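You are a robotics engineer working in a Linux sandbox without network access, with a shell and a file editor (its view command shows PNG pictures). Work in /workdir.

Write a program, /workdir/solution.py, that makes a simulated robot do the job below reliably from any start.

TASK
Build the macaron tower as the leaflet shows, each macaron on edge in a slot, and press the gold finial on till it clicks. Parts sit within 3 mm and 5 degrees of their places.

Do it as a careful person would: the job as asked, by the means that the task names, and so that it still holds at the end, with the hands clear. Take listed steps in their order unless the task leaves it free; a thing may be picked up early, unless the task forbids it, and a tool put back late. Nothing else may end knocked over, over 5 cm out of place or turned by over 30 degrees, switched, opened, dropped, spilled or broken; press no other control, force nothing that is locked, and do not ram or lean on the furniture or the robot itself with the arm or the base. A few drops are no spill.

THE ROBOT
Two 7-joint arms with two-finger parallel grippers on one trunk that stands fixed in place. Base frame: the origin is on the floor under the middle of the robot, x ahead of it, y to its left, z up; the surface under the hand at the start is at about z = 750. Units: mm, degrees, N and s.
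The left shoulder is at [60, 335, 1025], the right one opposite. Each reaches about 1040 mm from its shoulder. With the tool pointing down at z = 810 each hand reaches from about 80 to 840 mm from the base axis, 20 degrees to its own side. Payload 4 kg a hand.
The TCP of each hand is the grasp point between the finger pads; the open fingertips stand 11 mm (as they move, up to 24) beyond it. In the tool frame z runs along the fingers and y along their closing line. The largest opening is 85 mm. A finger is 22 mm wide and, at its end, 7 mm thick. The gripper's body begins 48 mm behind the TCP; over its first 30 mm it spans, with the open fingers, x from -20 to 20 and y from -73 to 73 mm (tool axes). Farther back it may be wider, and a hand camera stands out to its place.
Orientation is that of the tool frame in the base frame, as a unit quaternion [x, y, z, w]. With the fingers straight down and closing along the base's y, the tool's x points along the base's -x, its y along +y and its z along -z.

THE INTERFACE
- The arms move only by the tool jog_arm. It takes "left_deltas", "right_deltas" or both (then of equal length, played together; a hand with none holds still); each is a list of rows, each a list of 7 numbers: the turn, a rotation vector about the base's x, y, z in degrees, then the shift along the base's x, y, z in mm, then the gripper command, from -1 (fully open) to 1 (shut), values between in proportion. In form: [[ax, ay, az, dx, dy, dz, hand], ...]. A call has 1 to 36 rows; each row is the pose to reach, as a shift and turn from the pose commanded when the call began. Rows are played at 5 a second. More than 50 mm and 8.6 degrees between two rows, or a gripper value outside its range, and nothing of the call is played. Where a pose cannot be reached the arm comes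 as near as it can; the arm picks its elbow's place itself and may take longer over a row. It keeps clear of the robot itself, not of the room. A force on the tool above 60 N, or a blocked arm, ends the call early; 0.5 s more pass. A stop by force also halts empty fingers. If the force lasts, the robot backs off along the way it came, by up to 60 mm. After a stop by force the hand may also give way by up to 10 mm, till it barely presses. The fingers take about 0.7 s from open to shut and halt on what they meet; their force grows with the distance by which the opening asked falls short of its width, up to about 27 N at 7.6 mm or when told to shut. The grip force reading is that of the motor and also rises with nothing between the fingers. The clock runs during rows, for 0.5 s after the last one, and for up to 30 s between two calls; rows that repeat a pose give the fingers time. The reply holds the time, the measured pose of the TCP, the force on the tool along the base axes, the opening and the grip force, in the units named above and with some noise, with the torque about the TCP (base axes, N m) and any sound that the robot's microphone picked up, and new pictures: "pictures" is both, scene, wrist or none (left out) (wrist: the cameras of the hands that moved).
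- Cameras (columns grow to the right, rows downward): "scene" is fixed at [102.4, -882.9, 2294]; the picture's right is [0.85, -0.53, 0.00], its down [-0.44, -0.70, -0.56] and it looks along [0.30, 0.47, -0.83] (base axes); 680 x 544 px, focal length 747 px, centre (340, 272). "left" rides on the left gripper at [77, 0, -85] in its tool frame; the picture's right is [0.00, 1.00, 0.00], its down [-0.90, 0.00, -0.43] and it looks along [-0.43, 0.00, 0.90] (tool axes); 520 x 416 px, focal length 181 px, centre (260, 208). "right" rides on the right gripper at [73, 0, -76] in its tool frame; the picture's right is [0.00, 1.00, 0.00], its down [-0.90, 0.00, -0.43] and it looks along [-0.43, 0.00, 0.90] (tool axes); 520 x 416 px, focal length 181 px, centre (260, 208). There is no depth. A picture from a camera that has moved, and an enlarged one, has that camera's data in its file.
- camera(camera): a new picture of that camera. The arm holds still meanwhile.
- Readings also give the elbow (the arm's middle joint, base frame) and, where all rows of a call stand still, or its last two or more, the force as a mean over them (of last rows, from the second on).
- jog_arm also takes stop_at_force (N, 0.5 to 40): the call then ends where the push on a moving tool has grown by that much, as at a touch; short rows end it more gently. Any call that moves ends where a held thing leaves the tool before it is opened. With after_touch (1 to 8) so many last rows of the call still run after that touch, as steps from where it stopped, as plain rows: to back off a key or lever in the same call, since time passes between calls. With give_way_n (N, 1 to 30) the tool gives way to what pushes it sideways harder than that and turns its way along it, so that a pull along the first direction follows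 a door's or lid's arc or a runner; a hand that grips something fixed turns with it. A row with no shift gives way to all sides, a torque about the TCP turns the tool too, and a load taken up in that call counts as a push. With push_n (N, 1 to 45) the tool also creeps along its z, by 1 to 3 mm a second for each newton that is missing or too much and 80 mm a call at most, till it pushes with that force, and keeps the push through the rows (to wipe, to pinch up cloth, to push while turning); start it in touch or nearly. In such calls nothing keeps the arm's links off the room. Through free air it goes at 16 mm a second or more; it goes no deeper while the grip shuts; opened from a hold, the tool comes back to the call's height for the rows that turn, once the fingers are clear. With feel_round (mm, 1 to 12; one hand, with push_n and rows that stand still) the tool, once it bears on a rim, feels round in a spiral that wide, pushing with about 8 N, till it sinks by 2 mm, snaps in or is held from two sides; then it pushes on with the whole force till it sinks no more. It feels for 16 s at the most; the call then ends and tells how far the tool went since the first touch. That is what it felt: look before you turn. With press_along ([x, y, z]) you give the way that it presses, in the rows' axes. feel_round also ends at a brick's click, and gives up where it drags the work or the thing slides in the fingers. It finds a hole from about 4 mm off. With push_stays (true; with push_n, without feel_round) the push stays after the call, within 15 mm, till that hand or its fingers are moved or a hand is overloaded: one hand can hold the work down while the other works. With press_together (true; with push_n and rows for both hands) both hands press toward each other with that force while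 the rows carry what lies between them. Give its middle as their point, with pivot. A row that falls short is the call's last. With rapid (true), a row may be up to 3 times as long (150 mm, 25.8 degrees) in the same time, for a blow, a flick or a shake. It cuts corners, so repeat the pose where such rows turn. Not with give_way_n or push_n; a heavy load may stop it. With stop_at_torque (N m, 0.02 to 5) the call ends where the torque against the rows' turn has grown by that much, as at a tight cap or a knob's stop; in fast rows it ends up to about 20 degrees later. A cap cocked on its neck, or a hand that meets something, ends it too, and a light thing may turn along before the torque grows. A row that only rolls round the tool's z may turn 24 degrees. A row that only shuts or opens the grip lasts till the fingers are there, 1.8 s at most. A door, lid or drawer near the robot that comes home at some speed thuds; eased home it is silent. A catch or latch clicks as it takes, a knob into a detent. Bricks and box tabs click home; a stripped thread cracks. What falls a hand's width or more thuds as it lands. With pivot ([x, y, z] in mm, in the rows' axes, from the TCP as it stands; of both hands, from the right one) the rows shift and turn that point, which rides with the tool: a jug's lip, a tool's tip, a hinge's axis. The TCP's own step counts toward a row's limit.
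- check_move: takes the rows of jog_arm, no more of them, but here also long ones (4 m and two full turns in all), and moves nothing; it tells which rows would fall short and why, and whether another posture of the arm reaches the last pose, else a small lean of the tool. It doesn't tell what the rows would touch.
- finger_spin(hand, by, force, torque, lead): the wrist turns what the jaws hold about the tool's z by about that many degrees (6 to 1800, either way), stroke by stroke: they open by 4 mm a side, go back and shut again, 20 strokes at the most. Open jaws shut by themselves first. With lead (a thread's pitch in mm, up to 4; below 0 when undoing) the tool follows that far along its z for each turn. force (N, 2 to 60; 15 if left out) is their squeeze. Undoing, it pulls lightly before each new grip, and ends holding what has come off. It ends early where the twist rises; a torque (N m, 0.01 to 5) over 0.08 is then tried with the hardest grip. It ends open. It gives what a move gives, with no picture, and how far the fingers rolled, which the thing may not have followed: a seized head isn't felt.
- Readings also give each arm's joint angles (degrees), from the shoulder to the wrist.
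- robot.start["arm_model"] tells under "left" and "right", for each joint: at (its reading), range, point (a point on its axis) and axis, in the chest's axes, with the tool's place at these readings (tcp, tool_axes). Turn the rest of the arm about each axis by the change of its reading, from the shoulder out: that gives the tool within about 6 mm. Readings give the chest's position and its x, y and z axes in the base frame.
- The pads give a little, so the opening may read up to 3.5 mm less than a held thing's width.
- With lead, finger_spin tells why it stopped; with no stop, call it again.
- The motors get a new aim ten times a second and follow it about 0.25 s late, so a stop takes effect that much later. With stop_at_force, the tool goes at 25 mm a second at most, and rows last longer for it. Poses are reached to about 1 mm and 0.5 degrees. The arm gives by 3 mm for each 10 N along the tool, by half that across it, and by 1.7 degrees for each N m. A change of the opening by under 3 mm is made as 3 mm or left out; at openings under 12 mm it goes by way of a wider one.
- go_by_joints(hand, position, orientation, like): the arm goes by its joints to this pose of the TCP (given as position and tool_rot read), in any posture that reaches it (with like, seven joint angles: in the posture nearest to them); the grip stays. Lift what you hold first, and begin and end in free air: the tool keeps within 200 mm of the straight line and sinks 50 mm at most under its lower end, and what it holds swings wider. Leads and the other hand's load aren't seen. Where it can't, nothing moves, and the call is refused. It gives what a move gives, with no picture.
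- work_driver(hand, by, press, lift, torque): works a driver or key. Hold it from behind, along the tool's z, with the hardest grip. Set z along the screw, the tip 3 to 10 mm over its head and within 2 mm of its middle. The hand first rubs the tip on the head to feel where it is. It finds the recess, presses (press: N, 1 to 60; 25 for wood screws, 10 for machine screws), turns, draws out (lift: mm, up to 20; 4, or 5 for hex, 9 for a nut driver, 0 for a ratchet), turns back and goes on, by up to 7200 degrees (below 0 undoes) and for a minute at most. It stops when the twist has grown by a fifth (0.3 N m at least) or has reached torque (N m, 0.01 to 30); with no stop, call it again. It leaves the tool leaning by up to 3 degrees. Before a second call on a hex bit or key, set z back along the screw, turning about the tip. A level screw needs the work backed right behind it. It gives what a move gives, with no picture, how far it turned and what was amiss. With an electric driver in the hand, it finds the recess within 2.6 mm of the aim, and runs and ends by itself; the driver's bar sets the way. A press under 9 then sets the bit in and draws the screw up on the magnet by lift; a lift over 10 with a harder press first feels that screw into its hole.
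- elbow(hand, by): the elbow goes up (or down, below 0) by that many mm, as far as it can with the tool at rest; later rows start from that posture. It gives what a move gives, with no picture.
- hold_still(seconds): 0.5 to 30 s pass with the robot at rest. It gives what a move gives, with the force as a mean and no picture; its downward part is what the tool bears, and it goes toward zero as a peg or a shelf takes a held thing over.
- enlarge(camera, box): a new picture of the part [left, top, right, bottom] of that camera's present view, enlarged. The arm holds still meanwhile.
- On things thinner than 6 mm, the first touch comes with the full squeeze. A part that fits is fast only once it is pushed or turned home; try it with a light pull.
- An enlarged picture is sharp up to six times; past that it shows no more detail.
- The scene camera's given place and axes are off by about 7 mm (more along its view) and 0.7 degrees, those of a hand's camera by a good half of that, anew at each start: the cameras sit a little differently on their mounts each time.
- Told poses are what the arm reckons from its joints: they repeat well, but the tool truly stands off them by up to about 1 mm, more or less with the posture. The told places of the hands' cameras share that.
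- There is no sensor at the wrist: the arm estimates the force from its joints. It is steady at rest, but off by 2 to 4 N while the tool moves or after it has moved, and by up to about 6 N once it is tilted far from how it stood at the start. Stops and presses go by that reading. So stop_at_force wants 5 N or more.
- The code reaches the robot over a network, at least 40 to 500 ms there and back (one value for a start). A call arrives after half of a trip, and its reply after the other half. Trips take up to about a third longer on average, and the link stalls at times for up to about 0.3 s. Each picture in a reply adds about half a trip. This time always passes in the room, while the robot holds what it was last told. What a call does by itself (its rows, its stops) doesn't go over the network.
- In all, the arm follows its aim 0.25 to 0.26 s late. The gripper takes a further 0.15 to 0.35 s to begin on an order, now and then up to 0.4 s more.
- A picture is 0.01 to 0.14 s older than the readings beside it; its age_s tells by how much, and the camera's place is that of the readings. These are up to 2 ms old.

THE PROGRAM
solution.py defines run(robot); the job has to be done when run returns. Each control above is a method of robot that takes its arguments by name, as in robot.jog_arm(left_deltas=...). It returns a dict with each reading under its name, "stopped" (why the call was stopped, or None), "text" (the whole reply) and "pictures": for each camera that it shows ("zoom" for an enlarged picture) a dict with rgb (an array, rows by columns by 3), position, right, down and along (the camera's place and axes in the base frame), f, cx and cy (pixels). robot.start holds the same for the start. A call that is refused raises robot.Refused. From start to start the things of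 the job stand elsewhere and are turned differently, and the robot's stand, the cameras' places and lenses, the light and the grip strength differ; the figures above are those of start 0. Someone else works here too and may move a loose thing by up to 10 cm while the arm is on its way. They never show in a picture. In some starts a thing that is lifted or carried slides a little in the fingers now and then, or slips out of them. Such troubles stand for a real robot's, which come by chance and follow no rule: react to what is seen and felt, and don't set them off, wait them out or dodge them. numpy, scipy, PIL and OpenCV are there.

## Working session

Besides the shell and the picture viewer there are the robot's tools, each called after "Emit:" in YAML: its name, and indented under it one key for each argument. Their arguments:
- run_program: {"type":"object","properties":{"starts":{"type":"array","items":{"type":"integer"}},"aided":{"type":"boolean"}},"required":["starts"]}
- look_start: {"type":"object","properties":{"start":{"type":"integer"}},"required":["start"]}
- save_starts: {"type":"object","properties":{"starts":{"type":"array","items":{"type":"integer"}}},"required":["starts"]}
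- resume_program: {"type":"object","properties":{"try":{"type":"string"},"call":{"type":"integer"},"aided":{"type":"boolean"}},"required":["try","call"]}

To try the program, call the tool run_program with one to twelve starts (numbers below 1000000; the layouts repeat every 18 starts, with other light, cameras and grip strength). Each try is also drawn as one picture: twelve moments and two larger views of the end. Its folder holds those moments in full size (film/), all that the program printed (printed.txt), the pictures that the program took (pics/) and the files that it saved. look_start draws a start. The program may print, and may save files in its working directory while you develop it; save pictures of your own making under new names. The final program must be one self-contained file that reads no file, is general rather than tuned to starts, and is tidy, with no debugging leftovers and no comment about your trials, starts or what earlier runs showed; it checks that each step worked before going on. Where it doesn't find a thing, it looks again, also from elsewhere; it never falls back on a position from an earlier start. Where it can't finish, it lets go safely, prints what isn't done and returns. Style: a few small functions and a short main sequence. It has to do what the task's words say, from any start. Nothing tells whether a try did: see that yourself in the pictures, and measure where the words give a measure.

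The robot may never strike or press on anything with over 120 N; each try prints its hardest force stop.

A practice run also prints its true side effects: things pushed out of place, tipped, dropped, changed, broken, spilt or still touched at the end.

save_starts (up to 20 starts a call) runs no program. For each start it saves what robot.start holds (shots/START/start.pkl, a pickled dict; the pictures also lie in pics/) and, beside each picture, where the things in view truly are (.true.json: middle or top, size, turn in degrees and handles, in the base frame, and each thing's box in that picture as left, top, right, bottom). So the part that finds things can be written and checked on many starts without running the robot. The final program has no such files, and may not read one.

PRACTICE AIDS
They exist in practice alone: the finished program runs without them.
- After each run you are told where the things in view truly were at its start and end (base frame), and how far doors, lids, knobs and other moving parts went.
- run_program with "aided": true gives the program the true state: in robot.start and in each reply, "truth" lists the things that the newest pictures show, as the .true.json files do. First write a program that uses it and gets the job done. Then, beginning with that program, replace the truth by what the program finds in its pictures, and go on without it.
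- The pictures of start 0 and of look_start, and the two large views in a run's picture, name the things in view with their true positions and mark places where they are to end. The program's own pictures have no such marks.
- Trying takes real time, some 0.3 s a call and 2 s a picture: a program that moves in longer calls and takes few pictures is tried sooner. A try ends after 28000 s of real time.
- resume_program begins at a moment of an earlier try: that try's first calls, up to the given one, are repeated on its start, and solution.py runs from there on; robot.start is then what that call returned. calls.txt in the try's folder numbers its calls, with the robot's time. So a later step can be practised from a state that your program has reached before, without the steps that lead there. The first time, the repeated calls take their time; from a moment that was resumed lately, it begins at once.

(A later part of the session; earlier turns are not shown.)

```bash
cd /workdir; cat src/a_geometry.py src/b_parts.py src/d_arm.py
```

```text
"""Builds the macaron tower, guided by the hand cameras. Units: mm, degrees, N. Poses are 4 x 4 matrices."""
from dataclasses import dataclass, replace

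import cv2
import numpy as np
from scipy.ndimage import map_coordinates, maximum_filter
from scipy.optimize import linear_sum_assignment
from scipy.spatial.transform import Rotation

X, Y, Z = np.eye(3)
TABLE = 750.0
AREA = (220, 1010), (-660, 660)  # where on the table to look for parts


class Trouble(Exception):
    """A step did not come off."""


# ---------------------------------------------------------------- geometry

def unit(v):
    return v / (np.linalg.norm(v, axis=-1, keepdims=True) + 1e-9)


def dot(a, b):
    return np.sum(a * b, axis=-1)


def twist(a, b, axis):
    """The angle from a to b about the axis."""
    return np.degrees(np.arctan2(dot(np.cross(a, b), axis), dot(a, b)))


def frame(axes=np.eye(3), origin=np.zeros(3)):
    pose = np.zeros(np.broadcast_shapes(np.shape(axes)[:-2], np.shape(origin)[:-1]) + (4, 4))
    pose[..., :3, :3], pose[..., :3, 3], pose[..., 3, 3] = axes, origin, 1
    return pose


def shift(by):
    return frame(origin=by)


def turn(axis, degrees):
    return frame(Rotation.from_rotvec(np.multiply.outer(degrees, axis), degrees=True).as_matrix())


def nudged(pose, by):
    """The pose shifted by by[:3] and turned about its own origin by by[3:], both along the outer axes."""
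    return frame(Rotation.from_rotvec(by[3:], degrees=True).as_matrix() @ pose[:3, :3], pose[:3, 3] + by[:3])


def offset(start, end):
    """The nudge that takes one pose to the other."""
    return np.r_[end[:3, 3] - start[:3, 3], Rotation.from_matrix(end[:3, :3] @ start[:3, :3].T).as_rotvec(degrees=True)]


def raised(pose, height):
    return shift(max(height - pose[2, 3], 0) * Z) @ pose


def apply(pose, points):
    return points @ pose[:3, :3].T + pose[:3, 3]


def circle(radius, height, count=48):
    angles = np.linspace(0, 2 * np.pi, count, endpoint=False)
    return np.c_[radius * np.cos(angles), radius * np.sin(angles), np.full(count, height)]


def solid(*profile):
    """Points on a convex body of revolution, from its (radius, height) profile."""
    return np.vstack([circle(radius, height) for radius, height in profile])


def box(xs, ys, zs, spacing=np.inf):
    """A grid of points that fills a box; by default its corners."""
    ticks = [np.linspace(a, b, 2 + int(abs(b - a) / spacing)) for a, b in (xs, ys, zs)]
    return np.stack(np.meshgrid(*ticks), -1).reshape(-1, 3)


inverse = np.linalg.inv


# ---------------------------------------------------------------- the parts

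HUB, PEG, STOREY = 20, 13, 64  # over a plate's face: its hub, the peg on that, and the next plate
SEAT, THICKNESS = 20, 26  # a macaron's radius and thickness
PLAY = 2  # how far it can shift to either side in a slot
RACK, WALL = 10, 16  # the height of a rack's floor, and of a slot's side walls
SLOT_WALLS = [((-14, 14), (15, 18.5), (0, WALL)), ((-14, 14), (-15, -18.5), (0, WALL)),
              ((18, 21), (-14, 14), (0, 12)), ((-18, -21), (-14, 14), (0, 12))]


@dataclass(eq=False)
class Kind:
    name: str
    colour: str
    solids: list  # convex pieces about the part's z
    grip: float  # where on that axis the fingers take it
    width: float  # its diameter there
    stances: list  # ways to rest on the table, the handiest first: (tilt of its axis, height of its grip point)
    length: float = 0  # from end to end
    drop: float = 0  # how far it may fall into its place
    slots: tuple = ()  # plates only: what each slot holds, their distance from the middle, and the gold ring's radius
    slot_radius: float = 0
    ring: float = 0


@dataclass(eq=False)
class Part:
    kind: Kind
    pose: np.ndarray

    def bodies(self):
        return [apply(self.pose, body) for body in self.kind.solids]

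    def grip_point(self):
        return apply(self.pose, self.kind.grip * Z)


def macaron(colour):
    shell = [(20.4, 3), (20.4, 5.5), (19.8, 8), (17.7, 10.5), (12, 12.7), (5, 13.5)]
    body = solid(*shell, *[(radius, -height) for radius, height in shell])
    return Kind(f"{colour} macaron", colour, [body], 0, 40.8, [(90, SEAT), (0, THICKNESS / 2)], THICKNESS, drop=4)


def plate(name, foot, slots, slot_radius, ring):
    """A plate's origin is the middle of its face, and its x points at a slot."""
    solids = [solid((ring + 1.5, -4), (ring + 1.5, 0)), solid((15, 0), (15, HUB)), solid((7.5, HUB), (7.5, HUB + PEG))]
    return Kind(name, "ring", solids, HUB + PEG, 15, [(0, foot + HUB + PEG)],
                slots=(None,) * slots, slot_radius=slot_radius, ring=ring)


PURPLE, TEAL, WHITE = MACARONS = [macaron(colour) for colour in ("purple", "teal", "white")]
BASE = plate("base", 14.2, 5, 70, 95.5)
LARGE = plate("large tier", 4.2, 4, 54, 79.5)
SMALL = plate("small tier", 4.2, 3, 40, 64.4)
COLUMN = Kind("column", "gold", [solid((12.4, 0), (12.4, 40)), solid((7.3, 40), (7.3, 51), (5.8, 53))],
              26, 26, [(0, 26), (90, 13)], 53)
BALL = solid(*[(15.5 * np.cos(angle), 42.5 + 15.5 * np.sin(angle)) for angle in np.linspace(-1.5, 1.5, 15)])
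FINIAL = Kind("finial", "gold", [solid((12.5, 0), (12.5, 18.5), (11.5, 19.5)), solid((7, 19.5), (6.5, 30)), BALL],
              42.5, 31, [(0, 42.5), (86, 15.5), (180, 15.5)], 58)
LEAFLET = [BASE] + [PURPLE] * 5 + [COLUMN, LARGE] + [TEAL] * 4 + [COLUMN, SMALL] + [WHITE] * 3 + [FINIAL]


def slot_frames(kind):
    return turn(Z, np.linspace(0, 360, len(kind.slots), endpoint=False)) @ shift(kind.slot_radius * X)


def resting(kind, stance, spot, heading):
    """The pose of a part at rest in this stance, with its grip point over a spot on the table."""
    tilt, height = stance
    return shift(np.r_[spot[:2], TABLE + height]) @ turn(Z, heading) @ turn(Y, tilt) @ shift(-kind.grip * Z)


def look_alikes(kind):
    """The turns after which a part looks the same."""
    spins = turn(Z, np.linspace(0, 360, len(kind.slots) or 72, endpoint=False))
    return np.r_[spins, spins @ turn(X, 180)] if kind in MACARONS else spins


def finger_tip(gap):
    """How far the fingertips stand beyond the TCP."""
    return 24 - 13 * max(0, (gap - 15) / 70) ** 2


def hand_boxes(gap, opened):
    """Boxes in the tool frame that the hand fills between two openings; the first six are the fingers'."""
    tip, near, far = finger_tip(gap), gap / 2, opened / 2
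    finger = [(11, far + 7.5, tip - 12, tip), (11.5, far + 14, tip - 38, tip - 12), (20, far + 34, -75, tip - 38)]
    boxes = [((-x, x), (side * near, side * y), (z0, z1)) for x, y, z0, z1 in finger for side in (1, -1)]
    body, camera = ((-62, 45), (-60, 60), (-130, -62)), ((50, 108), (-25, 25), (-130, -68))
    wrist = (-52, 90), (-55, 55), (-200, -130)
    return boxes + [body, camera, wrist]


# ---------------------------------------------------------------- the arms

IDLE, GENTLE = .4, 1.1  # grip forces: the most that empty fingers read, and enough to hold a macaron
PARKED = 370, 370, TABLE + 330  # where the left hand waits; the right one opposite


def pointing(position, heading, lean=0):
    """A tool pose that points down, then leans toward its camera, which lies toward the heading."""
    return shift(np.asarray(position, float)) @ turn(Z, heading) @ turn(Y, -np.asarray(lean)) @ turn(X, 180)


def seen_end_on(kind, ways, angle=25):
    """Whether, at these tool poses in its frame, the camera looks too nearly along a gold part to tell its tilt."""
    return (kind.colour == "gold") & (abs(ways[..., 2, :3] @ unit(np.array([-77, 0, 100]))) > np.cos(np.radians(angle)))


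class Arm:
    def __init__(self, robot, side):
        self.robot, self.side = robot, side
        self.mirror = np.array([1, 1 if side == "left" else -1, 1])
        self.model, self.chest = robot.start["arm_model"][side], np.array(robot.start["chest position"])
        root, shoulder, _, elbow, _, wrist, _ = np.array(self.model["point"])
        self.shoulder = np.r_[root[:2], shoulder[2]] + self.chest
        self.links = np.linalg.norm([elbow - shoulder, wrist - elbow, self.model["tcp"] - wrist], axis=1)
        self.eye, self.grey = np.eye(4), None  # the camera's error on its mount, and the table's colour in it
        self.held = None  # a part, with its pose in the tool frame
        self.in_doubt = False  # the held finial has swung round its ball too far to be measured
        self.balked = []  # grasp poses that the hand could not get to
        self.opening, self.clicked = 85, False
        self.read(robot.start)

    def read(self, reply):
        axes = Rotation.from_quat(reply[f"{self.side}_tool_rot"]).as_matrix()
        self.pose = frame(axes, reply[f"{self.side}_position"])
        self.gap, self.squeeze = reply[f"{self.side}_finger_gap"], reply[f"{self.side}_grip_force"]
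        self.stopped = reply.get("stopped") or ""
        self.clicked |= any(sound in str(reply.get("heard")) for sound in ("click", "snap"))

    def is_at(self, pose):
        return np.linalg.norm(offset(self.pose, pose)) < 3

    def wrist(self, poses):
        return poses[..., :3, 3] - self.links[2] * poses[..., :3, 2]

    def joints(self, poses):
        """The joint angles for these tool poses with the elbow straight up, away from the wall."""
        upper, fore, _ = self.links
        _, closing, tool = np.moveaxis(poses[..., :3, :3] * self.mirror[:, None] * self.mirror, -1, 0)
        span = (self.wrist(poses) - self.shoulder) * self.mirror
        reach, ahead = np.linalg.norm(span, axis=-1, keepdims=True), unit(span)
        cosine = np.clip((upper ** 2 + reach ** 2 - fore ** 2) / (2 * upper * reach), -.9999, .9999)
        hinge = unit(np.cross(Z, ahead))
        arm = cosine * ahead + np.sqrt(1 - cosine ** 2) * np.cross(ahead, hinge)
        forearm = unit(span - upper * arm)
        knuckle = unit(np.cross(forearm, tool))
        return np.stack([twist(hinge, Y, Z), twist(Z, arm, hinge), 0 * reach[..., 0], twist(arm, forearm, hinge),
                         twist(hinge, knuckle, forearm), twist(forearm, tool, knuckle),
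                         twist(knuckle, -closing, tool)], -1)

    def pose_at(self, joints):
        pose = frame(np.transpose(self.model["tool_axes"]), self.model["tcp"])
        for point, axis, by in list(zip(self.model["point"], self.model["axis"], joints - self.model["at"]))[::-1]:
            pose = shift(point) @ turn(axis, by) @ shift(-np.array(point)) @ pose
        return shift(self.chest) @ pose

    def strain(self, poses):
        """How near these poses bring the arm to its limits: under 1 at ease, infinite beyond them."""
        used = abs(self.joints(poses) - [0, 45, 0, 80, 0, 64, 0]) / [70, 55, 1, 56, 140, 46, 160]
        wrist, tcp = self.wrist(poses) * self.mirror, poses[..., :3, 3] * self.mirror
        inboard = wrist[..., 1] < (450 if self.side == "left" else 620)
        to_other_hand = np.linalg.norm((np.stack([wrist, tcp]) * [1, -1, 1] - PARKED)[..., :2], axis=-1).min(0)
        allowed = (used.max(-1) < 1) & inboard & (to_other_hand > 190)
        return np.where(allowed, np.sum(used ** 6, -1) + .1 * np.sum(used ** 2, -1), np.inf)

    def within_reach(self, pose):
        """The pose, drawn toward the shoulder if the arm would be stretched."""
        span = self.wrist(pose) - self.shoulder
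        excess = np.hypot(*span[:2]) - np.sqrt(max((sum(self.links[:2]) - 28) ** 2 - span[2] ** 2, 0))
        return shift(-max(excess, 0) * unit(span * [1, 1, 0])) @ pose

    def jog(self, pose, step=30, **options):
        """Goes straight to the pose; tells whether a touch that was asked for ended the move."""
        way = offset(self.pose, pose)
        count = int(min(34, 1 + max(np.linalg.norm(way[:3]) / step, np.linalg.norm(way[3:]) / 6)))
        return self.play([share * way for share in [*np.arange(1, count + 1) / count, 1]], **options)

    def play(self, nudges, **options):
        rows = np.array([[*by[3:], *by[:3], 1 - 2 * self.opening / 85] for by in nudges])
        return self.order(self.robot.jog_arm, **{f"{self.side}_deltas": rows.tolist()}, **options)

    def order(self, control, **arguments):
        """Calls a control and watches over the held part; tells whether a touch that was asked for ended the call."""
        self.read(control(**arguments))
        slipped = "left the tool" in self.stopped
        if self.held and (slipped or self.squeeze < IDLE):
            self.squeeze = self.mean_squeeze()
            self.check_grip()
        if self.stopped and (self.held if slipped else "stop_at_force" not in arguments):
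            raise Trouble(self.stopped)
        return bool(self.stopped)

    def rise(self, height):
        if self.pose[2, 3] < height - 3:
            self.jog(self.within_reach(raised(self.pose, height)))

    def swing(self, pose, splits=2):
        """Goes to the pose by the joints; where that is refused, in shorter stages."""
        joints = self.joints(pose)
        try:
            self.order(self.robot.go_by_joints, hand=self.side, position=pose[:3, 3].tolist(), like=joints.tolist(),
                       orientation=Rotation.from_matrix(pose[:3, :3]).as_quat().tolist())
        except self.robot.Refused:
            if splits:
                self.swing(self.pose_at((self.joints(self.pose) + joints) / 2), splits - 1)
                self.swing(pose, splits - 1)
            else:
                self.jog(pose)

    def travel(self, pose, height):
        """Goes to the pose from above, crossing the table no lower than this height."""
        self.rise(height)
        self.swing(self.within_reach(raised(pose, height)))
        if not self.is_at(pose):
            self.jog(pose)

    def stay(self, rows, **options):
        self.play(np.zeros((rows, 6)), **options)

    def fingers(self, opening):
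        self.opening = opening
        self.stay(2)

    def mean_squeeze(self):
        return np.mean([self.robot.hold_still(seconds=.5)[f"{self.side}_grip_force"] for _ in range(4)])

    def grip(self, kind, width):
        """Shuts on a part; tells whether it is between the fingers. The jaws would crush a macaron that is over
        a millimetre wider than asked, so they come at it again and again until they only just hold it."""
        if kind not in MACARONS:
            self.fingers(width - 9)
            return self.squeeze > 5 and abs(self.gap - width) < 4.5
        opening = width - .7
        for _ in range(16):
            self.fingers(opening + 3.5)
            self.fingers(opening)
            too_tight = self.stopped or self.squeeze > 6
            if not too_tight and self.mean_squeeze() > GENTLE:
                return True
            opening += .4 if too_tight else -.2
        return False

    def check_grip(self):
        """Makes sure that the held part is still there and measures how it sits; tells whether much as before."""
        kind, before, share = self.held.kind, self.held.pose, 0
        pose, measurable = self.pose @ before, not seen_end_on(kind, inverse(before))
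        if measurable:
            self.look()
            view = self.look_at(Part(kind, pose), masked=False)
            found, share = fit(view, kind, pose, BY_THE_PEG if kind.slots else IN_HAND, self.pose)
            slide = offset(pose @ shift(kind.grip * Z), found @ shift(kind.grip * Z))
            if share > max(agreement(view, kind, pose) + .05, .4) and (kind is not COLUMN or np.linalg.norm(slide) > 3):
                self.held.pose = inverse(self.pose) @ found
        if self.squeeze < IDLE and (share < .5 or kind not in MACARONS):
            self.held = None
            raise Trouble(f"the {kind.name} slipped out of the fingers")
        self.in_doubt = kind is FINIAL and measurable and share < .5
        return np.linalg.norm(offset(before, self.held.pose)[3:]) < 10

    def view(self, picture, masked=True):
        hidden = [apply(self.pose, box(*sides)) for sides in hand_boxes(self.gap, self.gap)[:6]]
        hidden.append(apply(self.pose, box((-40, 24), (-45, 45), (-75, -45))))
        if self.held and masked:
            hidden += [apply(self.pose, body) for body in self.held.bodies()]
        return View(picture, self.eye, self.grey, hidden)

    def look(self):
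        self.picture = self.robot.camera(camera=self.side)["pictures"][self.side]
        return self.view(self.picture)

    def look_at(self, part, masked=True):
        """An enlarged view of the place of a part; look() comes first."""
        wide, size = self.view(self.picture), np.array(self.picture["rgb"].shape[1::-1])
        pixels, margin = wide.project(np.vstack(part.bodies())), 20 * wide.focal / wide.depth(part.pose[:3, 3])
        low, high = np.clip([pixels.min(0) - margin, pixels.max(0) + margin], 0, size)
        half = size / 2 * np.clip(max((high - low) / size), 1 / 6, .98)
        middle = np.clip((low + high) / 2, half, size - half)
        corners = [int(round(value)) for value in (*middle - half, *middle + half)]
        return self.view(self.robot.enlarge(camera=self.side, box=corners)["pictures"]["zoom"], masked)
```

```bash
cd /workdir; cat src/e_plan.py
```

```text
# ---------------------------------------------------------------- planning

SLACK = 14  # how much wider than a part the fingers open
DEEPEST = 10  # how far at most they reach past its grip point
INLAND = 450, -430, TABLE  # what falls nearer to the robot than this, or farther right, may roll off the table


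class Relief:
    """The height of everything on the table, to the millimetre. The base comes first among the parts.
    The wall is taken to stand just left of them all, and the leaflet to lean away from just behind them."""
    CORNER = np.array([100, -900])

    def __init__(self, parts, racks, rack_slots):
        self.heights = np.full((1200, 1800), TABLE, np.float32)
        bodies = [body for part in parts for body in part.bodies()]
        behind, self.wall = self.cells(np.array([bodies[0][:, 0].max(), max(np.vstack(bodies)[:, 1].max() + 20, 515)]))
        for slot in rack_slots + [part.pose @ slot for part in parts for slot in slot_frames(part.kind)]:
            bodies += [apply(slot, box(*sides, 7)) for sides in SLOT_WALLS]
        layers = [(top, body[body[:, 2] > top - 2.1]) for body in bodies + racks
                  for top in np.arange(body[:, 2].max(), body[:, 2].min() - .1, -2)]
        for top, points in sorted(layers, key=lambda layer: layer[0]):
            cv2.fillConvexPoly(self.heights, cv2.convexHull(self.cells(points)[:, ::-1].copy()), top)
        self.heights = cv2.dilate(self.heights, cv2.getStructuringElement(cv2.MORPH_ELLIPSE, (5, 5)))
        rows = np.arange(len(self.heights), dtype=np.float32)[:, None]
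        foot = np.maximum(maximum_filter(np.max(rows * (self.heights > TABLE), 0), 200), behind) + 20
        self.heights = np.maximum(self.heights, TABLE + 1.7 * (rows - foot))
        self.heights[:, self.wall:] = 2000

    def cells(self, points):
        return np.int32(np.clip(np.rint(points[..., :2] - self.CORNER), 0, np.array(self.heights.shape) - 1))

    def widen(self, margin):
        self.heights[:, :self.wall] = cv2.dilate(self.heights[:, :self.wall], np.ones((2 * margin + 1,) * 2))

    def headroom(self, poses, width, load=()):
        """How far the hand, opening from this width, could sink from each pose before it or its load touches."""
        boxes = zip(hand_boxes(width + 10, width + SLACK), [4, 4, 8, 8, 16, 16, 22, 18, 36])
        hand = np.vstack([*(box(*sides, spacing) for sides, spacing in boxes), *load])
        points = hand @ np.swapaxes(poses[..., :3, :3], -1, -2) + poses[..., None, :3, 3]
        return np.min(points[..., 2] - self.heights[tuple(np.moveaxis(self.cells(points), -1, 0))], -1)

    def free_spots(self, radius):
        """A few clear spots, the one first that is nearest to where both hands work with ease."""
        spots = box((400, 700), (-420, 420), (TABLE, TABLE), 10)
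        room = cv2.distanceTransform(np.uint8(self.heights < TABLE + 1), cv2.DIST_L2, 3)[tuple(self.cells(spots).T)]
        costs = np.linalg.norm(spots[:, :2] - [450, 0], axis=1) + 20 * np.maximum(radius - room, 0)
        for _ in range(4):
            spot = spots[costs.argmin()]
            costs[np.linalg.norm(spots - spot, axis=1) < 100] = np.inf
            yield spot


@dataclass
class Plan:
    cost: float
    arm: Arm = None
    part: Part = None
    grasp: np.ndarray = None  # the tool in the part's frame
    width: float = 0
    seat: int = 0


def grasps(part):
    """Ways to take a part, the better sort first: tool poses in its frame (fingertips at its axis), and the width."""
    kind, spins = part.kind, turn(Z, np.arange(0, 360, 5))
    across = (spins[::2, None] @ turn(Y, np.arange(0, 360, 5))).reshape(-1, 4, 4), kind.grip, kind.width
    endwise = np.r_[spins @ turn(X, 90), spins @ turn(X, -90)], 0 if kind in MACARONS else kind.length / 2, kind.length
    sorts = [endwise, across] if kind in MACARONS else [across] if kind.slots else [across, endwise]
    for turns, middle, width in sorts:
        rise = (part.pose @ turns)[:, 2]
        slope = .6 if kind.slots else min(abs(rise[:, 1]).min() + .06, .6)  # the most that the closing line may have
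        usable = (abs(rise[:, 1]) < slope) & (rise[:, 2] < -.45)
        yield shift(middle * Z) @ turns[usable] @ shift(-finger_tip(width) * Z), width


def effort(arm, tools):
    """The strain of working at these poses and of backing away from them, plus a dislike for leaning."""
    lean = np.degrees(np.arccos(np.clip(-tools[..., 2, 2], -1, 1)))
    steepest = np.where(tools[..., 2, 3] > TABLE + 90, 42, 65)  # a hand that leans far judges the tower's pegs badly
    strain = arm.strain(tools) + .3 * arm.strain(shift(60 * Z) @ tools)
    return strain + np.where(lean < steepest, (lean / 65) ** 2, np.inf)


def depth_left(relief, tools, width):
    """How much farther along its axis the open hand could go."""
    return (relief.headroom(tools, width) - 1.5) / np.maximum(-tools[..., 2, 2], .5)


def close_to(pose, poses):
    """Which of the poses lie within 20 mm and about 30 degrees of this one."""
    apart = inverse(pose) @ poses
    return (np.linalg.norm(apart[:, :3, 3], axis=1) < 20) & (np.trace(apart[:, :3, :3], axis1=1, axis2=2) > 2.7)


def plan_move(arm, part, goals, relief):
    """The best grasp with which this arm can take the part and put it into one of the goal poses."""
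    least = -2 if part.kind in MACARONS else 5.5
    for rank, (ways, width) in enumerate(grasps(part)):
        for tool in arm.balked:
            ways = ways[~close_to(tool, part.pose @ ways)]
        costs = effort(arm, part.pose @ ways) + 6 * rank + 2 * seen_end_on(part.kind, ways, 31)
        ways, costs = ways[np.isfinite(costs)], costs[np.isfinite(costs)]
        depths = np.minimum(depth_left(relief, part.pose @ ways, width), DEEPEST)
        ways, costs, depths = ways[depths > least], costs[depths > least], depths[depths > least]
        costs = costs[:, None] + effort(arm, goals @ ways[:, None]) + .15 * (DEEPEST - depths[:, None])
        order = np.argsort(costs, axis=None)[:min(np.isfinite(costs).sum(), 3000)]
        for first in range(0, len(order), 250):
            way, goal = np.unravel_index(order[first:first + 250], costs.shape)
            releases = shift(part.kind.drop * Z) @ goals[goal] @ ways[way]
            depth = np.minimum(depths[way], depth_left(relief, releases, width))
            total = np.where(depth > least, costs[way, goal] + .15 * (depths[way] - depth), np.inf)
            best = total.argmin()
            if np.isfinite(total[best]):
                return Plan(total[best], arm, part, ways[way[best]] @ shift(depth[best] * Z), width)
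    return Plan(np.inf)


def passable(arm, stops, relief):
    """Whether the arm can carry its part straight from stop to stop, well above everything."""
    load = [*arm.held.bodies(), box((-60, 60), (-60, 60), (-360, -200), 30)]  # the wrist counts too
    legs = zip(stops, stops[1:])
    way = np.array([nudged(a, share * offset(a, b)) for a, b in legs for share in np.linspace(0, 1, 30)])
    return np.isfinite(arm.strain(way)).all() and relief.headroom(way, arm.gap, load).min() > 20


def plan_carry(arm, pose, relief, ceiling):
    """Stops by which the arm carries its part toward the pose straight and low, where a slip does least harm.
    Near the table's edge it moves inward before it rises."""
    relief.widen(20)
    inward = np.maximum(np.minimum(INLAND, pose[:3, 3]) - arm.pose[:3, 3], 0)
    retreats = shift(np.outer([1, .7, .4], inward)) @ arm.pose
    first = next((stop for stop in retreats if passable(arm, [arm.pose, stop], relief)), arm.pose)
    for height in np.arange(TABLE + 110, ceiling, 15):
        start, end = raised(first, height), raised(pose, height)
        halfway = arm.pose_at((arm.joints(start) + arm.joints(end)) / 2)  # the wrist may have to turn the long way
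        for stops in [start, end], [start, frame(halfway[:3, :3], (start + end)[:3, 3] / 2), end]:
            if passable(arm, stops, relief):
                return [first, *stops, pose]
    return [first]


def plan_delivery(arm, goals, relief):
    """The index of the goal pose that this arm best gives the part it holds, or None."""
    tools = goals @ inverse(arm.held.pose)
    costs = effort(arm, tools)
    shortfall = np.maximum(-relief.headroom(tools, arm.gap), 0)
    costs = np.where(shortfall < arm.held.kind.drop + 2, costs + .5 * shortfall, np.inf)
    return costs.argmin() if np.isfinite(costs.min()) else None
```

```bash
cd /workdir; cat src/f_job.py
```

```text
# ---------------------------------------------------------------- finding the parts

# x, y toward the arm's own side, heading
LOOKOUTS = [(540, 100, -90), (540, 370, -90), (600, -20, 0), (640, 330, 0), (430, 200, -140)]
# heading, tilt, lean, the base's place in the tool frame
CALIBRATION = [(-100, 15, 12, (45, 0, 160)), (100, 15, 12, (45, 0, 160)), (0, 30, 0, (20, 0, 160)),
               (0, 5, 0, (45, 90, 190)), (0, 5, 0, (45, -90, 190)), (0, 5, 0, (35, 0, 95))]


class Job:
    """What is known of the table."""

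    def __init__(self, robot):
        self.arms = [Arm(robot, "left"), Arm(robot, "right")]
        self.refusal = robot.Refused
        self.tower, self.loose, self.racks = [], [], []
        self.taken = []  # the parts as they stood when they were picked up
        self.resets, self.finished = 0, False

    def top_plate(self):
        return [part for part in self.tower if part.kind.slots][-1]

    def skew(self):
        """How far the top plate is turned out of line with the base."""
        return twist(self.tower[0].pose[:3, 0], self.top_plate().pose[:3, 0], Z)

    def part_in(self, seat):
        """The part of the tower that sits in this seat of the top plate, or None."""
        place = (self.top_plate().pose @ seat)[:3, 3]
        return next((part for part in self.tower if np.linalg.norm(part.pose[:3, 3] - place) < 9), None)

    def to_do(self):
        """The kinds of the parts that the tower still lacks, in the leaflet's order."""
        kinds = list(LEAFLET)
        for part in self.tower:
            kinds.remove(part.kind)
        return kinds

    def relief(self, without=None):
        racked = [part.pose for part in self.loose + self.taken if part.kind in MACARONS
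                  and abs(part.pose[2, 2]) < .1 and abs(part.pose[2, 3] - TABLE - RACK - SEAT) < 3]
        slots = [shift(pose[:3, 3] - (SEAT - 2) * Z) @ turn(Z, twist(Y, pose[:3, 2], Z)) for pose in racked]
        return Relief(self.tower + [part for part in self.loose if part is not without], self.racks, slots)

    def safe_height(self):
        return max([TABLE + 70] + [part.bodies()[-1][:, 2].max() for part in self.tower]) + 115

    def missing(self, kind):
        return self.to_do().count(kind) > sum(part.kind is kind for part in self.loose)

    def park(self, arm):
        pose = pointing(arm.mirror * PARKED, 0)
        if np.linalg.norm(offset(arm.pose, pose)) > 10:
            arm.travel(pose, self.safe_height())

    def go(self, arm, pose):
        self.park(next(other for other in self.arms if other is not arm))
        pose = arm.within_reach(pose)
        for stop in plan_carry(arm, pose, self.relief(), self.safe_height()) if arm.held else []:
            if not arm.is_at(stop):
                arm.jog(stop)
        if not arm.is_at(pose):
            arm.travel(pose, self.safe_height())


def find_plate(arm, wide, kind, height, leeway=1, heading=0, aslant=False):
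    guess = Part(kind, shift(likeliest_ring(wide, kind, height)) @ turn(Z, heading))
    part, share = locate(arm.look_at(guess), spun(guess), (10, 10, leeway, .1, .1, 15), aslant)
    return part if share > .55 else None


def floor_under(job, kind, view, point):
    """How high above the table a part stands that shows at this point: on the tower, in a rack, or not at all."""
    for plate in [part for part in job.tower if part.kind.slots][::-1]:
        if np.linalg.norm(view.behind(point, plate.pose[2, 3] + 15)[:2] - plate.pose[:2, 3]) < plate.kind.ring - 5:
            return plate.pose[2, 3] - TABLE
    in_rack = any(cv2.pointPolygonTest(np.float32(rack[:, :2]), tuple(point[:2]), True) > -15 for rack in job.racks)
    return RACK if in_rack and kind in MACARONS else 0


def identify(job, arm, wide, colour, point, aslant):
    """The part that shows as a blob of this colour at this point, or None."""
    guesses = []
    for kind in {kind for kind in job.to_do() if kind.colour == colour}:
        for tilt, height in kind.stances:
            height += floor_under(job, kind, wide, point)
            for heading in range(0, 180 if kind in MACARONS else 360, 45) if tilt % 180 else [0]:
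                guesses.append(Part(kind, resting(kind, (tilt, height), wide.behind(point, TABLE + height), heading)))
    view = arm.look_at(guesses[0])
    part, share = locate(view, guesses, AT_REST, aslant)
    return part if share > .5 and stands_out(view, part) else None


def take_stock(job, arm, aslant):
    """Adds what the arm's camera shows to the loose parts."""
    def known():
        return np.array([part.grip_point() for part in job.tower + job.loose])
    wide = arm.look()
    job.racks += find_racks(wide)
    for kind in (LARGE, SMALL):
        part = job.missing(kind) and find_plate(arm, wide, kind, TABLE + kind.stances[0][1] - kind.grip, aslant=aslant)
        if part:
            job.loose.append(part)
    for colour in ("purple", "teal", "white", "gold"):
        for point in blobs(wide, colour)[:10]:
            pixels_apart = np.linalg.norm(wide.project(known()) - wide.project(point), axis=1)
            apart = pixels_apart * wide.depth(known()) / wide.focal
            if apart.min() > 20 and any(job.missing(kind) for kind in LEAFLET if kind.colour == colour):
                part = identify(job, arm, wide, colour, point, aslant)
                if part and job.missing(part.kind) and np.linalg.norm(known() - part.grip_point(), axis=1).min() > 22:
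                    job.loose.append(part)


def survey(job):
    """Finds the loose parts afresh. While some are missing, it searches from more lookouts and for tumbled ones."""
    job.loose, job.racks = [], []
    for lookouts, aslant in (LOOKOUTS[:2], False), (LOOKOUTS, True):
        for arm in job.arms:
            for x, y, heading in lookouts:
                if not aslant or any(job.missing(kind) for kind in LEAFLET):
                    job.go(arm, pointing(arm.mirror * [x, y, TABLE + 320], heading * arm.mirror[1]))
                    take_stock(job, arm, aslant)


def look_closer(job, part):
    """Corrects the pose of a loose part from as near as the hand can safely come."""
    point = part.grip_point()
    arm = job.arms[int(point[1] < 0)]
    pose = arm.within_reach(pointing(point + [-45, 0, 100], 0))
    job.go(arm, shift(max(30 - job.relief().headroom(pose, arm.gap), 0) * Z) @ pose)
    found = identify(job, arm, arm.look(), part.kind.colour, point, aslant=True)
    if found:
        part.kind, part.pose = found.kind, found.pose


def find_base(job, arm):
    """Takes the table's colour as grey, then finds the base."""
    for x, y, heading in LOOKOUTS:
        job.go(arm, pointing(arm.mirror * [x, y - 60, TABLE + 320], heading * arm.mirror[1]))
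        arm.grey = np.ones(3, np.float32)
        wide = arm.look()
        pixels = wide.project(box((400, 850), (-400, 400), (TABLE, TABLE), 10))
        columns, rows = np.int32(pixels[wide.sample("clear", pixels) > .5]).T
        arm.grey = np.median(wide.rgb[rows, columns], 0)
        base = find_plate(arm, arm.view(arm.picture), BASE, TABLE + BASE.stances[0][1] - BASE.grip, 20)
        if base:
            return base
    raise Trouble("the base is not to be seen")


def calibrate(job, arm):
    """Works out how the camera sits on the hand by looking at the base from several sides.
    Gives the base, with its x at the slot that faces the robot."""
    base, sights = find_base(job, arm), []
    middle = resting(BASE, BASE.stances[0], base.pose[:3, 3], 0)[:3, 3]
    bearing = twist(X, (middle - arm.shoulder) * [1, 1, 0], Z)
    for heading, tilt, lean, seen_at in CALIBRATION:
        attitude = turn(Z, bearing) @ turn(Y, -tilt) @ pointing([0, 0, 0], heading * arm.mirror[1], lean)
        job.go(arm, shift(middle) @ attitude @ shift(-np.array(seen_at)))
        found = find_plate(arm, arm.look(), BASE, middle[2], 20)
        if not found or np.linalg.norm(found.pose[:2, 3] - base.pose[:2, 3]) > 30:
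            raise Trouble("the base is no longer where it was")
        view = arm.look_at(found)
        matched = match(view, BASE, found.pose, 2)
        on_ring = [column[matched[0][:, 2] == 0] for column in matched]
        sights.append((view, view.pose, shift(middle) @ turn(Z, twist(X, found.pose[:3, 0], Z)), on_ring))

    def errors(by):
        for view, mount, _, _ in sights:
            view.pose = mount @ nudged(np.eye(4), by[:6])
        return np.concatenate([misses(view, shift(by[6:]) @ pose, matched) for view, _, pose, matched in sights])
    by = np.zeros(9)
    for tolerance in (10, 3, 1):
        by = solve(errors, by, (20, 20, 20, 3, 3, 3, 30, 30, .01), tolerance)
    if np.mean(abs(errors(by)) < 1.5) < .8:
        raise Trouble("the views of the base don't agree")
    arm.eye = arm.eye @ nudged(np.eye(4), by[:6])
    arm.look()
    guess = Part(BASE, shift(middle + by[6:]))
    base, _ = best_fit(arm.look_at(guess), spun(guess), (1, 1, .1, .1, .1, 15))
    return Part(BASE, min(base.pose @ look_alikes(BASE), key=lambda pose: pose[0, 0]))


def seats_for(job, kind):
    """Where parts of this kind belong, in the top plate's frame. The tiers' first slots line up with the base's."""
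    top = job.top_plate()
    if kind in MACARONS:
        return slot_frames(top.kind) @ shift(SEAT * Z) @ turn(X, 90)
    if kind.slots:
        return [shift(STOREY * Z) @ turn(Z, -job.skew())]
    return [shift(HUB * Z)]


def free_seats(job, kind):
    return [seat for seat in seats_for(job, kind) if not job.part_in(seat)]


def check_seat(job, arm, kind, seat):
    """Adds a part to the tower if the arm's last picture shows it well set in this seat; tells whether it does."""
    goal = job.top_plate().pose @ seat
    found, share = best_fit(arm.look_at(Part(kind, goal)), spun(Part(kind, goal)), JUST_SET)
    tolerance = 13 if kind.colour == "gold" else 5  # gloss blurs an outline
    upright = dot(found.pose[:3, 2], goal[:3, 2]) > np.cos(np.radians(tolerance))
    clear = share > (.75 if kind.slots else .48)  # the ring of the plate below looks much like a tier's
    well_set = clear and upright and np.linalg.norm(found.grip_point() - apply(goal, kind.grip * Z)) < 5
    if well_set:
        job.tower.append(Part(kind, goal @ turn(Z, twist(goal[:3, 0], found.pose[:3, 0], Z) if kind.slots else 0)))
    return well_set


def review_tower(job):
    """Looks whether the next part has come to sit in its seat after all, and whether a macaron has left one."""
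    middle = job.top_plate().pose[:3, 3]
    arm = job.arms[int(middle[1] < 0)]
    job.go(arm, pointing(middle + 220 * Z, -90 * arm.mirror[1]))
    arm.look()
    for kind in job.to_do()[:1]:
        for seat in free_seats(job, kind):
            check_seat(job, arm, kind, seat)
    check_tower(job, arm)
    for seat in seats_for(job, PURPLE):
        part = job.part_in(seat)
        if part:
            job.tower.remove(part)
            check_seat(job, arm, part.kind, seat)


def check_tower(job, arm):
    """Measures the top plate anew and lets the rest of the tower follow it; tells whether it was where expected."""
    top, wide = job.top_plate(), arm.look()
    laden = replace(top.kind, slots=[part and part.kind for part in map(job.part_in, seats_for(job, PURPLE))])
    pose, share = fit(arm.look_at(top), laden, top.pose, (3, 3, .3, .1, .1, 2))
    if share < .42:
        found = find_plate(arm, wide, laden, top.pose[2, 3], heading=twist(X, top.pose[:3, 0], Z))
        if not found:
            raise Trouble("the tower is not where it was")
        pose = found.pose
    moved, slid = pose @ inverse(top.pose), shift((pose - top.pose)[:3, 3])
    for level, part in enumerate(job.tower):
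        part.pose = (moved if share < .42 or level >= job.tower.index(top) else slid) @ part.pose
    return share >= .42


# ---------------------------------------------------------------- moving the parts

ASIDES = np.r_[[[0, 0, 0]], circle(2, 0, 4), circle(3.3, 0, 8)[1::2]]  # where to try when a part does not go in


def easiest(job, part, goals, relief):
    return min((plan_move(arm, part, goals, relief) for arm in job.arms), key=lambda plan: plan.cost)


def table_poses(kind, stance, spots):
    """For each spot and heading, the look-alike poses of a part at rest there."""
    headings = range(0, 360, 30) if stance[0] % 180 else [0]
    spins = look_alikes(kind)[::1 if kind.slots else 2]
    return np.array([resting(kind, stance, spot, heading) @ spins for spot in spots for heading in headings])


def stopovers(job, part):
    """Sets of poses in which to put a part down, the best first: in its handiest stance, or on the way to that."""
    kind, relief = part.kind, job.relief(without=part)
    spots = list(relief.free_spots(70 + kind.ring / 2))
    for spot in spots:
        yield np.vstack(table_poses(kind, kind.stances[0], [spot]))
    handier = np.vstack(table_poses(kind, kind.stances[0], spots))
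    for stance in kind.stances[1:]:
        options, onward = table_poses(kind, stance, spots), handier[::1 + len(handier) // 400]
        costs = np.array([easiest(job, Part(kind, poses[0]), onward, relief).cost for poses in options])
        handier = np.vstack(options[costs <= costs.min() + 1.5])
        yield handier


def choose(job, kind, seats):
    """Shares the parts out among the seats and plans the easiest move; failing that, a move to a better spot."""
    relief, parts = job.relief(), [part for part in job.loose if part.kind is kind]
    in_the_way = [part for part in parts if np.linalg.norm((part.pose - job.tower[0].pose)[:2, 3]) < BASE.ring]
    parts = in_the_way or parts
    places = [job.top_plate().pose @ seat @ look_alikes(kind) for seat in seats]
    plans = [[easiest(job, part, goals, relief) for goals in places] for part in parts]
    costs = np.reshape([[min(plan.cost, 1e3) for plan in row] for row in plans], (len(parts), len(seats)))
    for row, seat in sorted(zip(*linear_sum_assignment(costs)), key=lambda pair: costs[pair]):
        if np.isfinite(plans[row][seat].cost):
            plans[row][seat].seat = seat
            return plans[row][seat]
    for margin_spent in (0, 3):
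        relief.heights -= margin_spent
        for part in parts:
            for goals in stopovers(job, part):
                plan = easiest(job, part, goals, relief)
                if np.isfinite(plan.cost):
                    return plan
    raise Trouble(f"the {kind.name} is out of {'reach' if parts else 'sight'}")


def lower(arm, tool, force=8):
    """Feels its way down to a tool pose; gives how far above it the hand was stopped."""
    if not arm.jog(shift(17 * Z) @ tool, stop_at_force=9):
        arm.jog(tool, step=2, stop_at_force=force)
    return arm.pose[2, 3] - tool[2, 3]


def lift(job, arm, part):
    """Lifts a part that the fingers have shut on; one that lies under a tier is drawn out first."""
    points = np.vstack(part.bodies())
    nearest = np.linalg.norm(points[:, :2] - job.tower[0].pose[:2, 3], axis=1).min()
    if any(other.pose[2, 3] > points[:, 2].max() and nearest < other.kind.ring + 4 for other in job.tower):
        outward = unit((part.grip_point() - job.tower[0].pose[:3, 3]) * [1, 1, 0])
        arm.jog(shift(10 * Z + (LARGE.ring + 10 - nearest) * outward) @ arm.pose, step=6)
    arm.jog(shift(45 * Z) @ arm.pose, step=12)


def pick(job, plan):
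    """Takes a part, and tells whether it did: one that is turned otherwise than thought is left for a new plan."""
    arm, part, kind = plan.arm, plan.part, plan.part.kind
    job.go(arm, shift(20 * Z) @ part.pose @ plan.grasp @ shift((-110 if kind.slots else -55) * Z))
    arm.fingers(plan.width + SLACK)
    arm.look()
    found, share = locate(arm.look_at(part), spun(part), aslant=True)
    if share < .5:
        raise Trouble(f"the {kind.name} is not where it was")
    surprise, part.pose = offset(part.pose, found.pose), found.pose
    if np.linalg.norm(surprise[3:]) > 15:
        return False
    arm.jog(shift(40 * Z) @ part.pose @ plan.grasp)
    if lower(arm, part.pose @ plan.grasp) > 2.5:
        arm.balked.append(part.pose @ plan.grasp)
        raise Trouble(f"the fingers did not get to the {kind.name}")
    if not arm.grip(kind, plan.width):
        arm.fingers(plan.width + SLACK)
        raise Trouble(f"the fingers missed the {kind.name}")
    job.loose.remove(part)
    job.taken.append(part)
    arm.held = Part(kind, inverse(arm.pose) @ part.pose)
    lift(job, arm, part)
    arm.check_grip()
    return True


def let_go(arm):
    arm.held = None
    arm.fingers(arm.gap + SLACK - 2)
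    arm.jog(shift(45 * Z) @ arm.pose, step=12)


def put_on_table(job, arm):
    """Sets the held part down at a free spot: in a stance that suits it, or else as it hangs in the fingers."""
    kind, relief = arm.held.kind, job.relief()
    for goals in stopovers(job, arm.held):
        index = plan_delivery(arm, goals, relief)
        if index is not None:
            goal = goals[index]
            break
    else:
        hanging = Part(kind, pointing(goals[0, :3, 3], 0) @ arm.held.pose)
        goal = shift((TABLE - np.vstack(hanging.bodies())[:, 2].min()) * Z) @ hanging.pose
    job.go(arm, shift(60 * Z) @ goal @ inverse(arm.held.pose))
    if not arm.check_grip():
        return put_on_table(job, arm)
    lower(arm, goal @ inverse(arm.held.pose))
    let_go(arm)
    job.loose.append(Part(kind, goal))


def tower_outlook(job, tool, kind):
    """A pose, turned like this one, from which the camera sees the top plate past a held part."""
    pose = frame(tool[:3, :3], job.top_plate().pose[:3, 3]) @ shift([-125, 0, -180] if kind.slots else [-45, 0, -150])
    return raised(pose, tool[2, 3] + 50)


def press_home(job):
    """Presses the finial down with the shut fingertips until it clicks."""
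    top = apply(job.top_plate().pose, (HUB + FINIAL.grip + FINIAL.width / 2) * Z)
    tools = [pointing(top, heading, lean) @ shift([min(lean, 9), 0, -finger_tip(0)])
             for heading in range(-90, 91, 15) for lean in (0, 10, 20, 30, 40)]
    arm, tool = min(((arm, tool) for arm in job.arms for tool in tools), key=lambda pair: effort(*pair))
    job.go(arm, shift(35 * Z) @ tool)
    arm.fingers(0)
    if abs(lower(arm, shift(-8 * Z) @ tool) - 9) > 6:
        raise Trouble("the finial is not where it was")
    for force in (18, 26, 34, 42):
        if not any(arm.clicked for arm in job.arms):
            arm.stay(8, push_n=force, press_along=[0, 0, -1])
    arm.jog(shift(45 * Z) @ arm.pose)
    if not any(arm.clicked for arm in job.arms):
        raise Trouble("the finial did not click")
    job.finished = True


def straighten(job, arm):
    """Turns the top tier back into line, with the macaron that is held in one of its slots as a handle."""
    top, angle = job.top_plate(), np.clip(-job.skew(), -12, 12)
    play = np.degrees(np.copysign(PLAY, angle) / top.kind.slot_radius)
    too_far, in_line = top.pose @ turn(Z, [angle + play, angle]) @ inverse(top.pose)
    for tool in too_far @ arm.pose, in_line @ arm.pose:
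        arm.jog(tool, step=1)
    for part in job.tower[job.tower.index(top):]:
        part.pose = in_line @ part.pose


def put_on_tower(job, arm, seat):
    """Sets the held part into a seat; tells whether the arm could do so the way it holds the part."""
    kind = arm.held.kind
    index = plan_delivery(arm, job.top_plate().pose @ seat @ look_alikes(kind), job.relief())
    if index is None:
        return False
    def tool():
        return job.top_plate().pose @ seat @ look_alikes(kind)[index] @ inverse(arm.held.pose)
    job.go(arm, tower_outlook(job, tool(), kind))
    if not (check_tower(job, arm) and arm.check_grip()):
        return put_on_tower(job, arm, seat)
    arm.jog(arm.within_reach(shift((50 if kind in MACARONS else 28) * Z) @ tool()))
    for aside in ASIDES:
        arm.jog(shift(28 * Z) @ tool())
        if not arm.check_grip():
            return put_on_tower(job, arm, seat)
        if arm.in_doubt:
            return False
        spare = np.clip(1.5 - job.relief().headroom(tool(), arm.gap), 1, kind.drop + 2) if kind.drop else -.5
        went_in = lower(arm, shift(aside + spare * Z) @ tool(), 8 if kind in MACARONS else 14) < 3
        if went_in and (kind is not FINIAL or arm.check_grip()):  # its ball may turn and let it slide past the peg
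            if kind in MACARONS and abs(job.skew()) > 2.5:
                straighten(job, arm)
            outlook = tower_outlook(job, arm.pose, PURPLE)
            let_go(arm)
            arm.jog(arm.within_reach(shift(30 * Z) @ outlook))
            arm.look()
            if not check_seat(job, arm, kind, seat) or kind in MACARONS and not check_tower(job, arm):
                raise Trouble(f"the {kind.name} is not in its place")
            return True
        arm.jog(shift(20 * Z) @ arm.pose)
    return False


def add_part(job, kind):
    """Fills a free seat with a part of this kind, if need be by way of the table and a new grip."""
    seats = free_seats(job, kind)
    for _ in range(5):
        plan = choose(job, kind, seats)
        if pick(job, plan):
            if put_on_tower(job, plan.arm, seats[plan.seat]):
                return
            put_on_table(job, plan.arm)
    raise Trouble(f"the {kind.name} does not go in")


def next_step(job):
    last = job.tower[-1].kind
    if abs(job.skew()) > 3.3 and job.resets < 4 and last not in [COLUMN, FINIAL, *job.to_do()]:
        job.loose.append(job.tower.pop())  # a tier that sits askew, or else its last macaron, is set once more
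        job.resets += 1
    if job.to_do():
        add_part(job, job.to_do()[0])
    else:
        press_home(job)


def empty_hands(job):
    for arm in job.arms:
        if arm.held:
            put_on_table(job, arm)
        elif arm.squeeze > IDLE and arm.opening:
            let_go(arm)


def start_afresh(job):
    """Puts down what the hands hold and looks at everything again."""
    empty_hands(job)
    review_tower(job)
    survey(job)
    for part in job.loose:
        if part.kind in job.to_do()[:1] and not part.kind.slots:
            look_closer(job, part)


def persist(job, step, *arguments):
    """Does a step, and after a mishap does it over."""
    for attempt in range(7):
        try:
            if attempt and step is next_step:
                start_afresh(job)
            return step(job, *arguments)
        except (Trouble, job.refusal) as trouble:
            print(f"Trying again: {trouble}.")
            reason = trouble
    raise Trouble(reason)


def run(robot):
    job = Job(robot)
    try:
        for arm in job.arms:
            job.tower = [persist(job, calibrate, arm)]
        persist(job, survey)
        while not job.finished:
            persist(job, next_step)
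        print("The tower is built.")
    except Trouble as trouble:
        left = [f"set the {kind.name}" for kind in job.to_do()] + ["press the finial home"]
        print(f"Stopped: {trouble}. Not done: {', '.join(left)}.")
    try:
        persist(job, empty_hands)
        for arm in job.arms:
            persist(job, Job.park, arm)
    except Trouble as trouble:
        print(f"The hands are not clear: {trouble}.")
```

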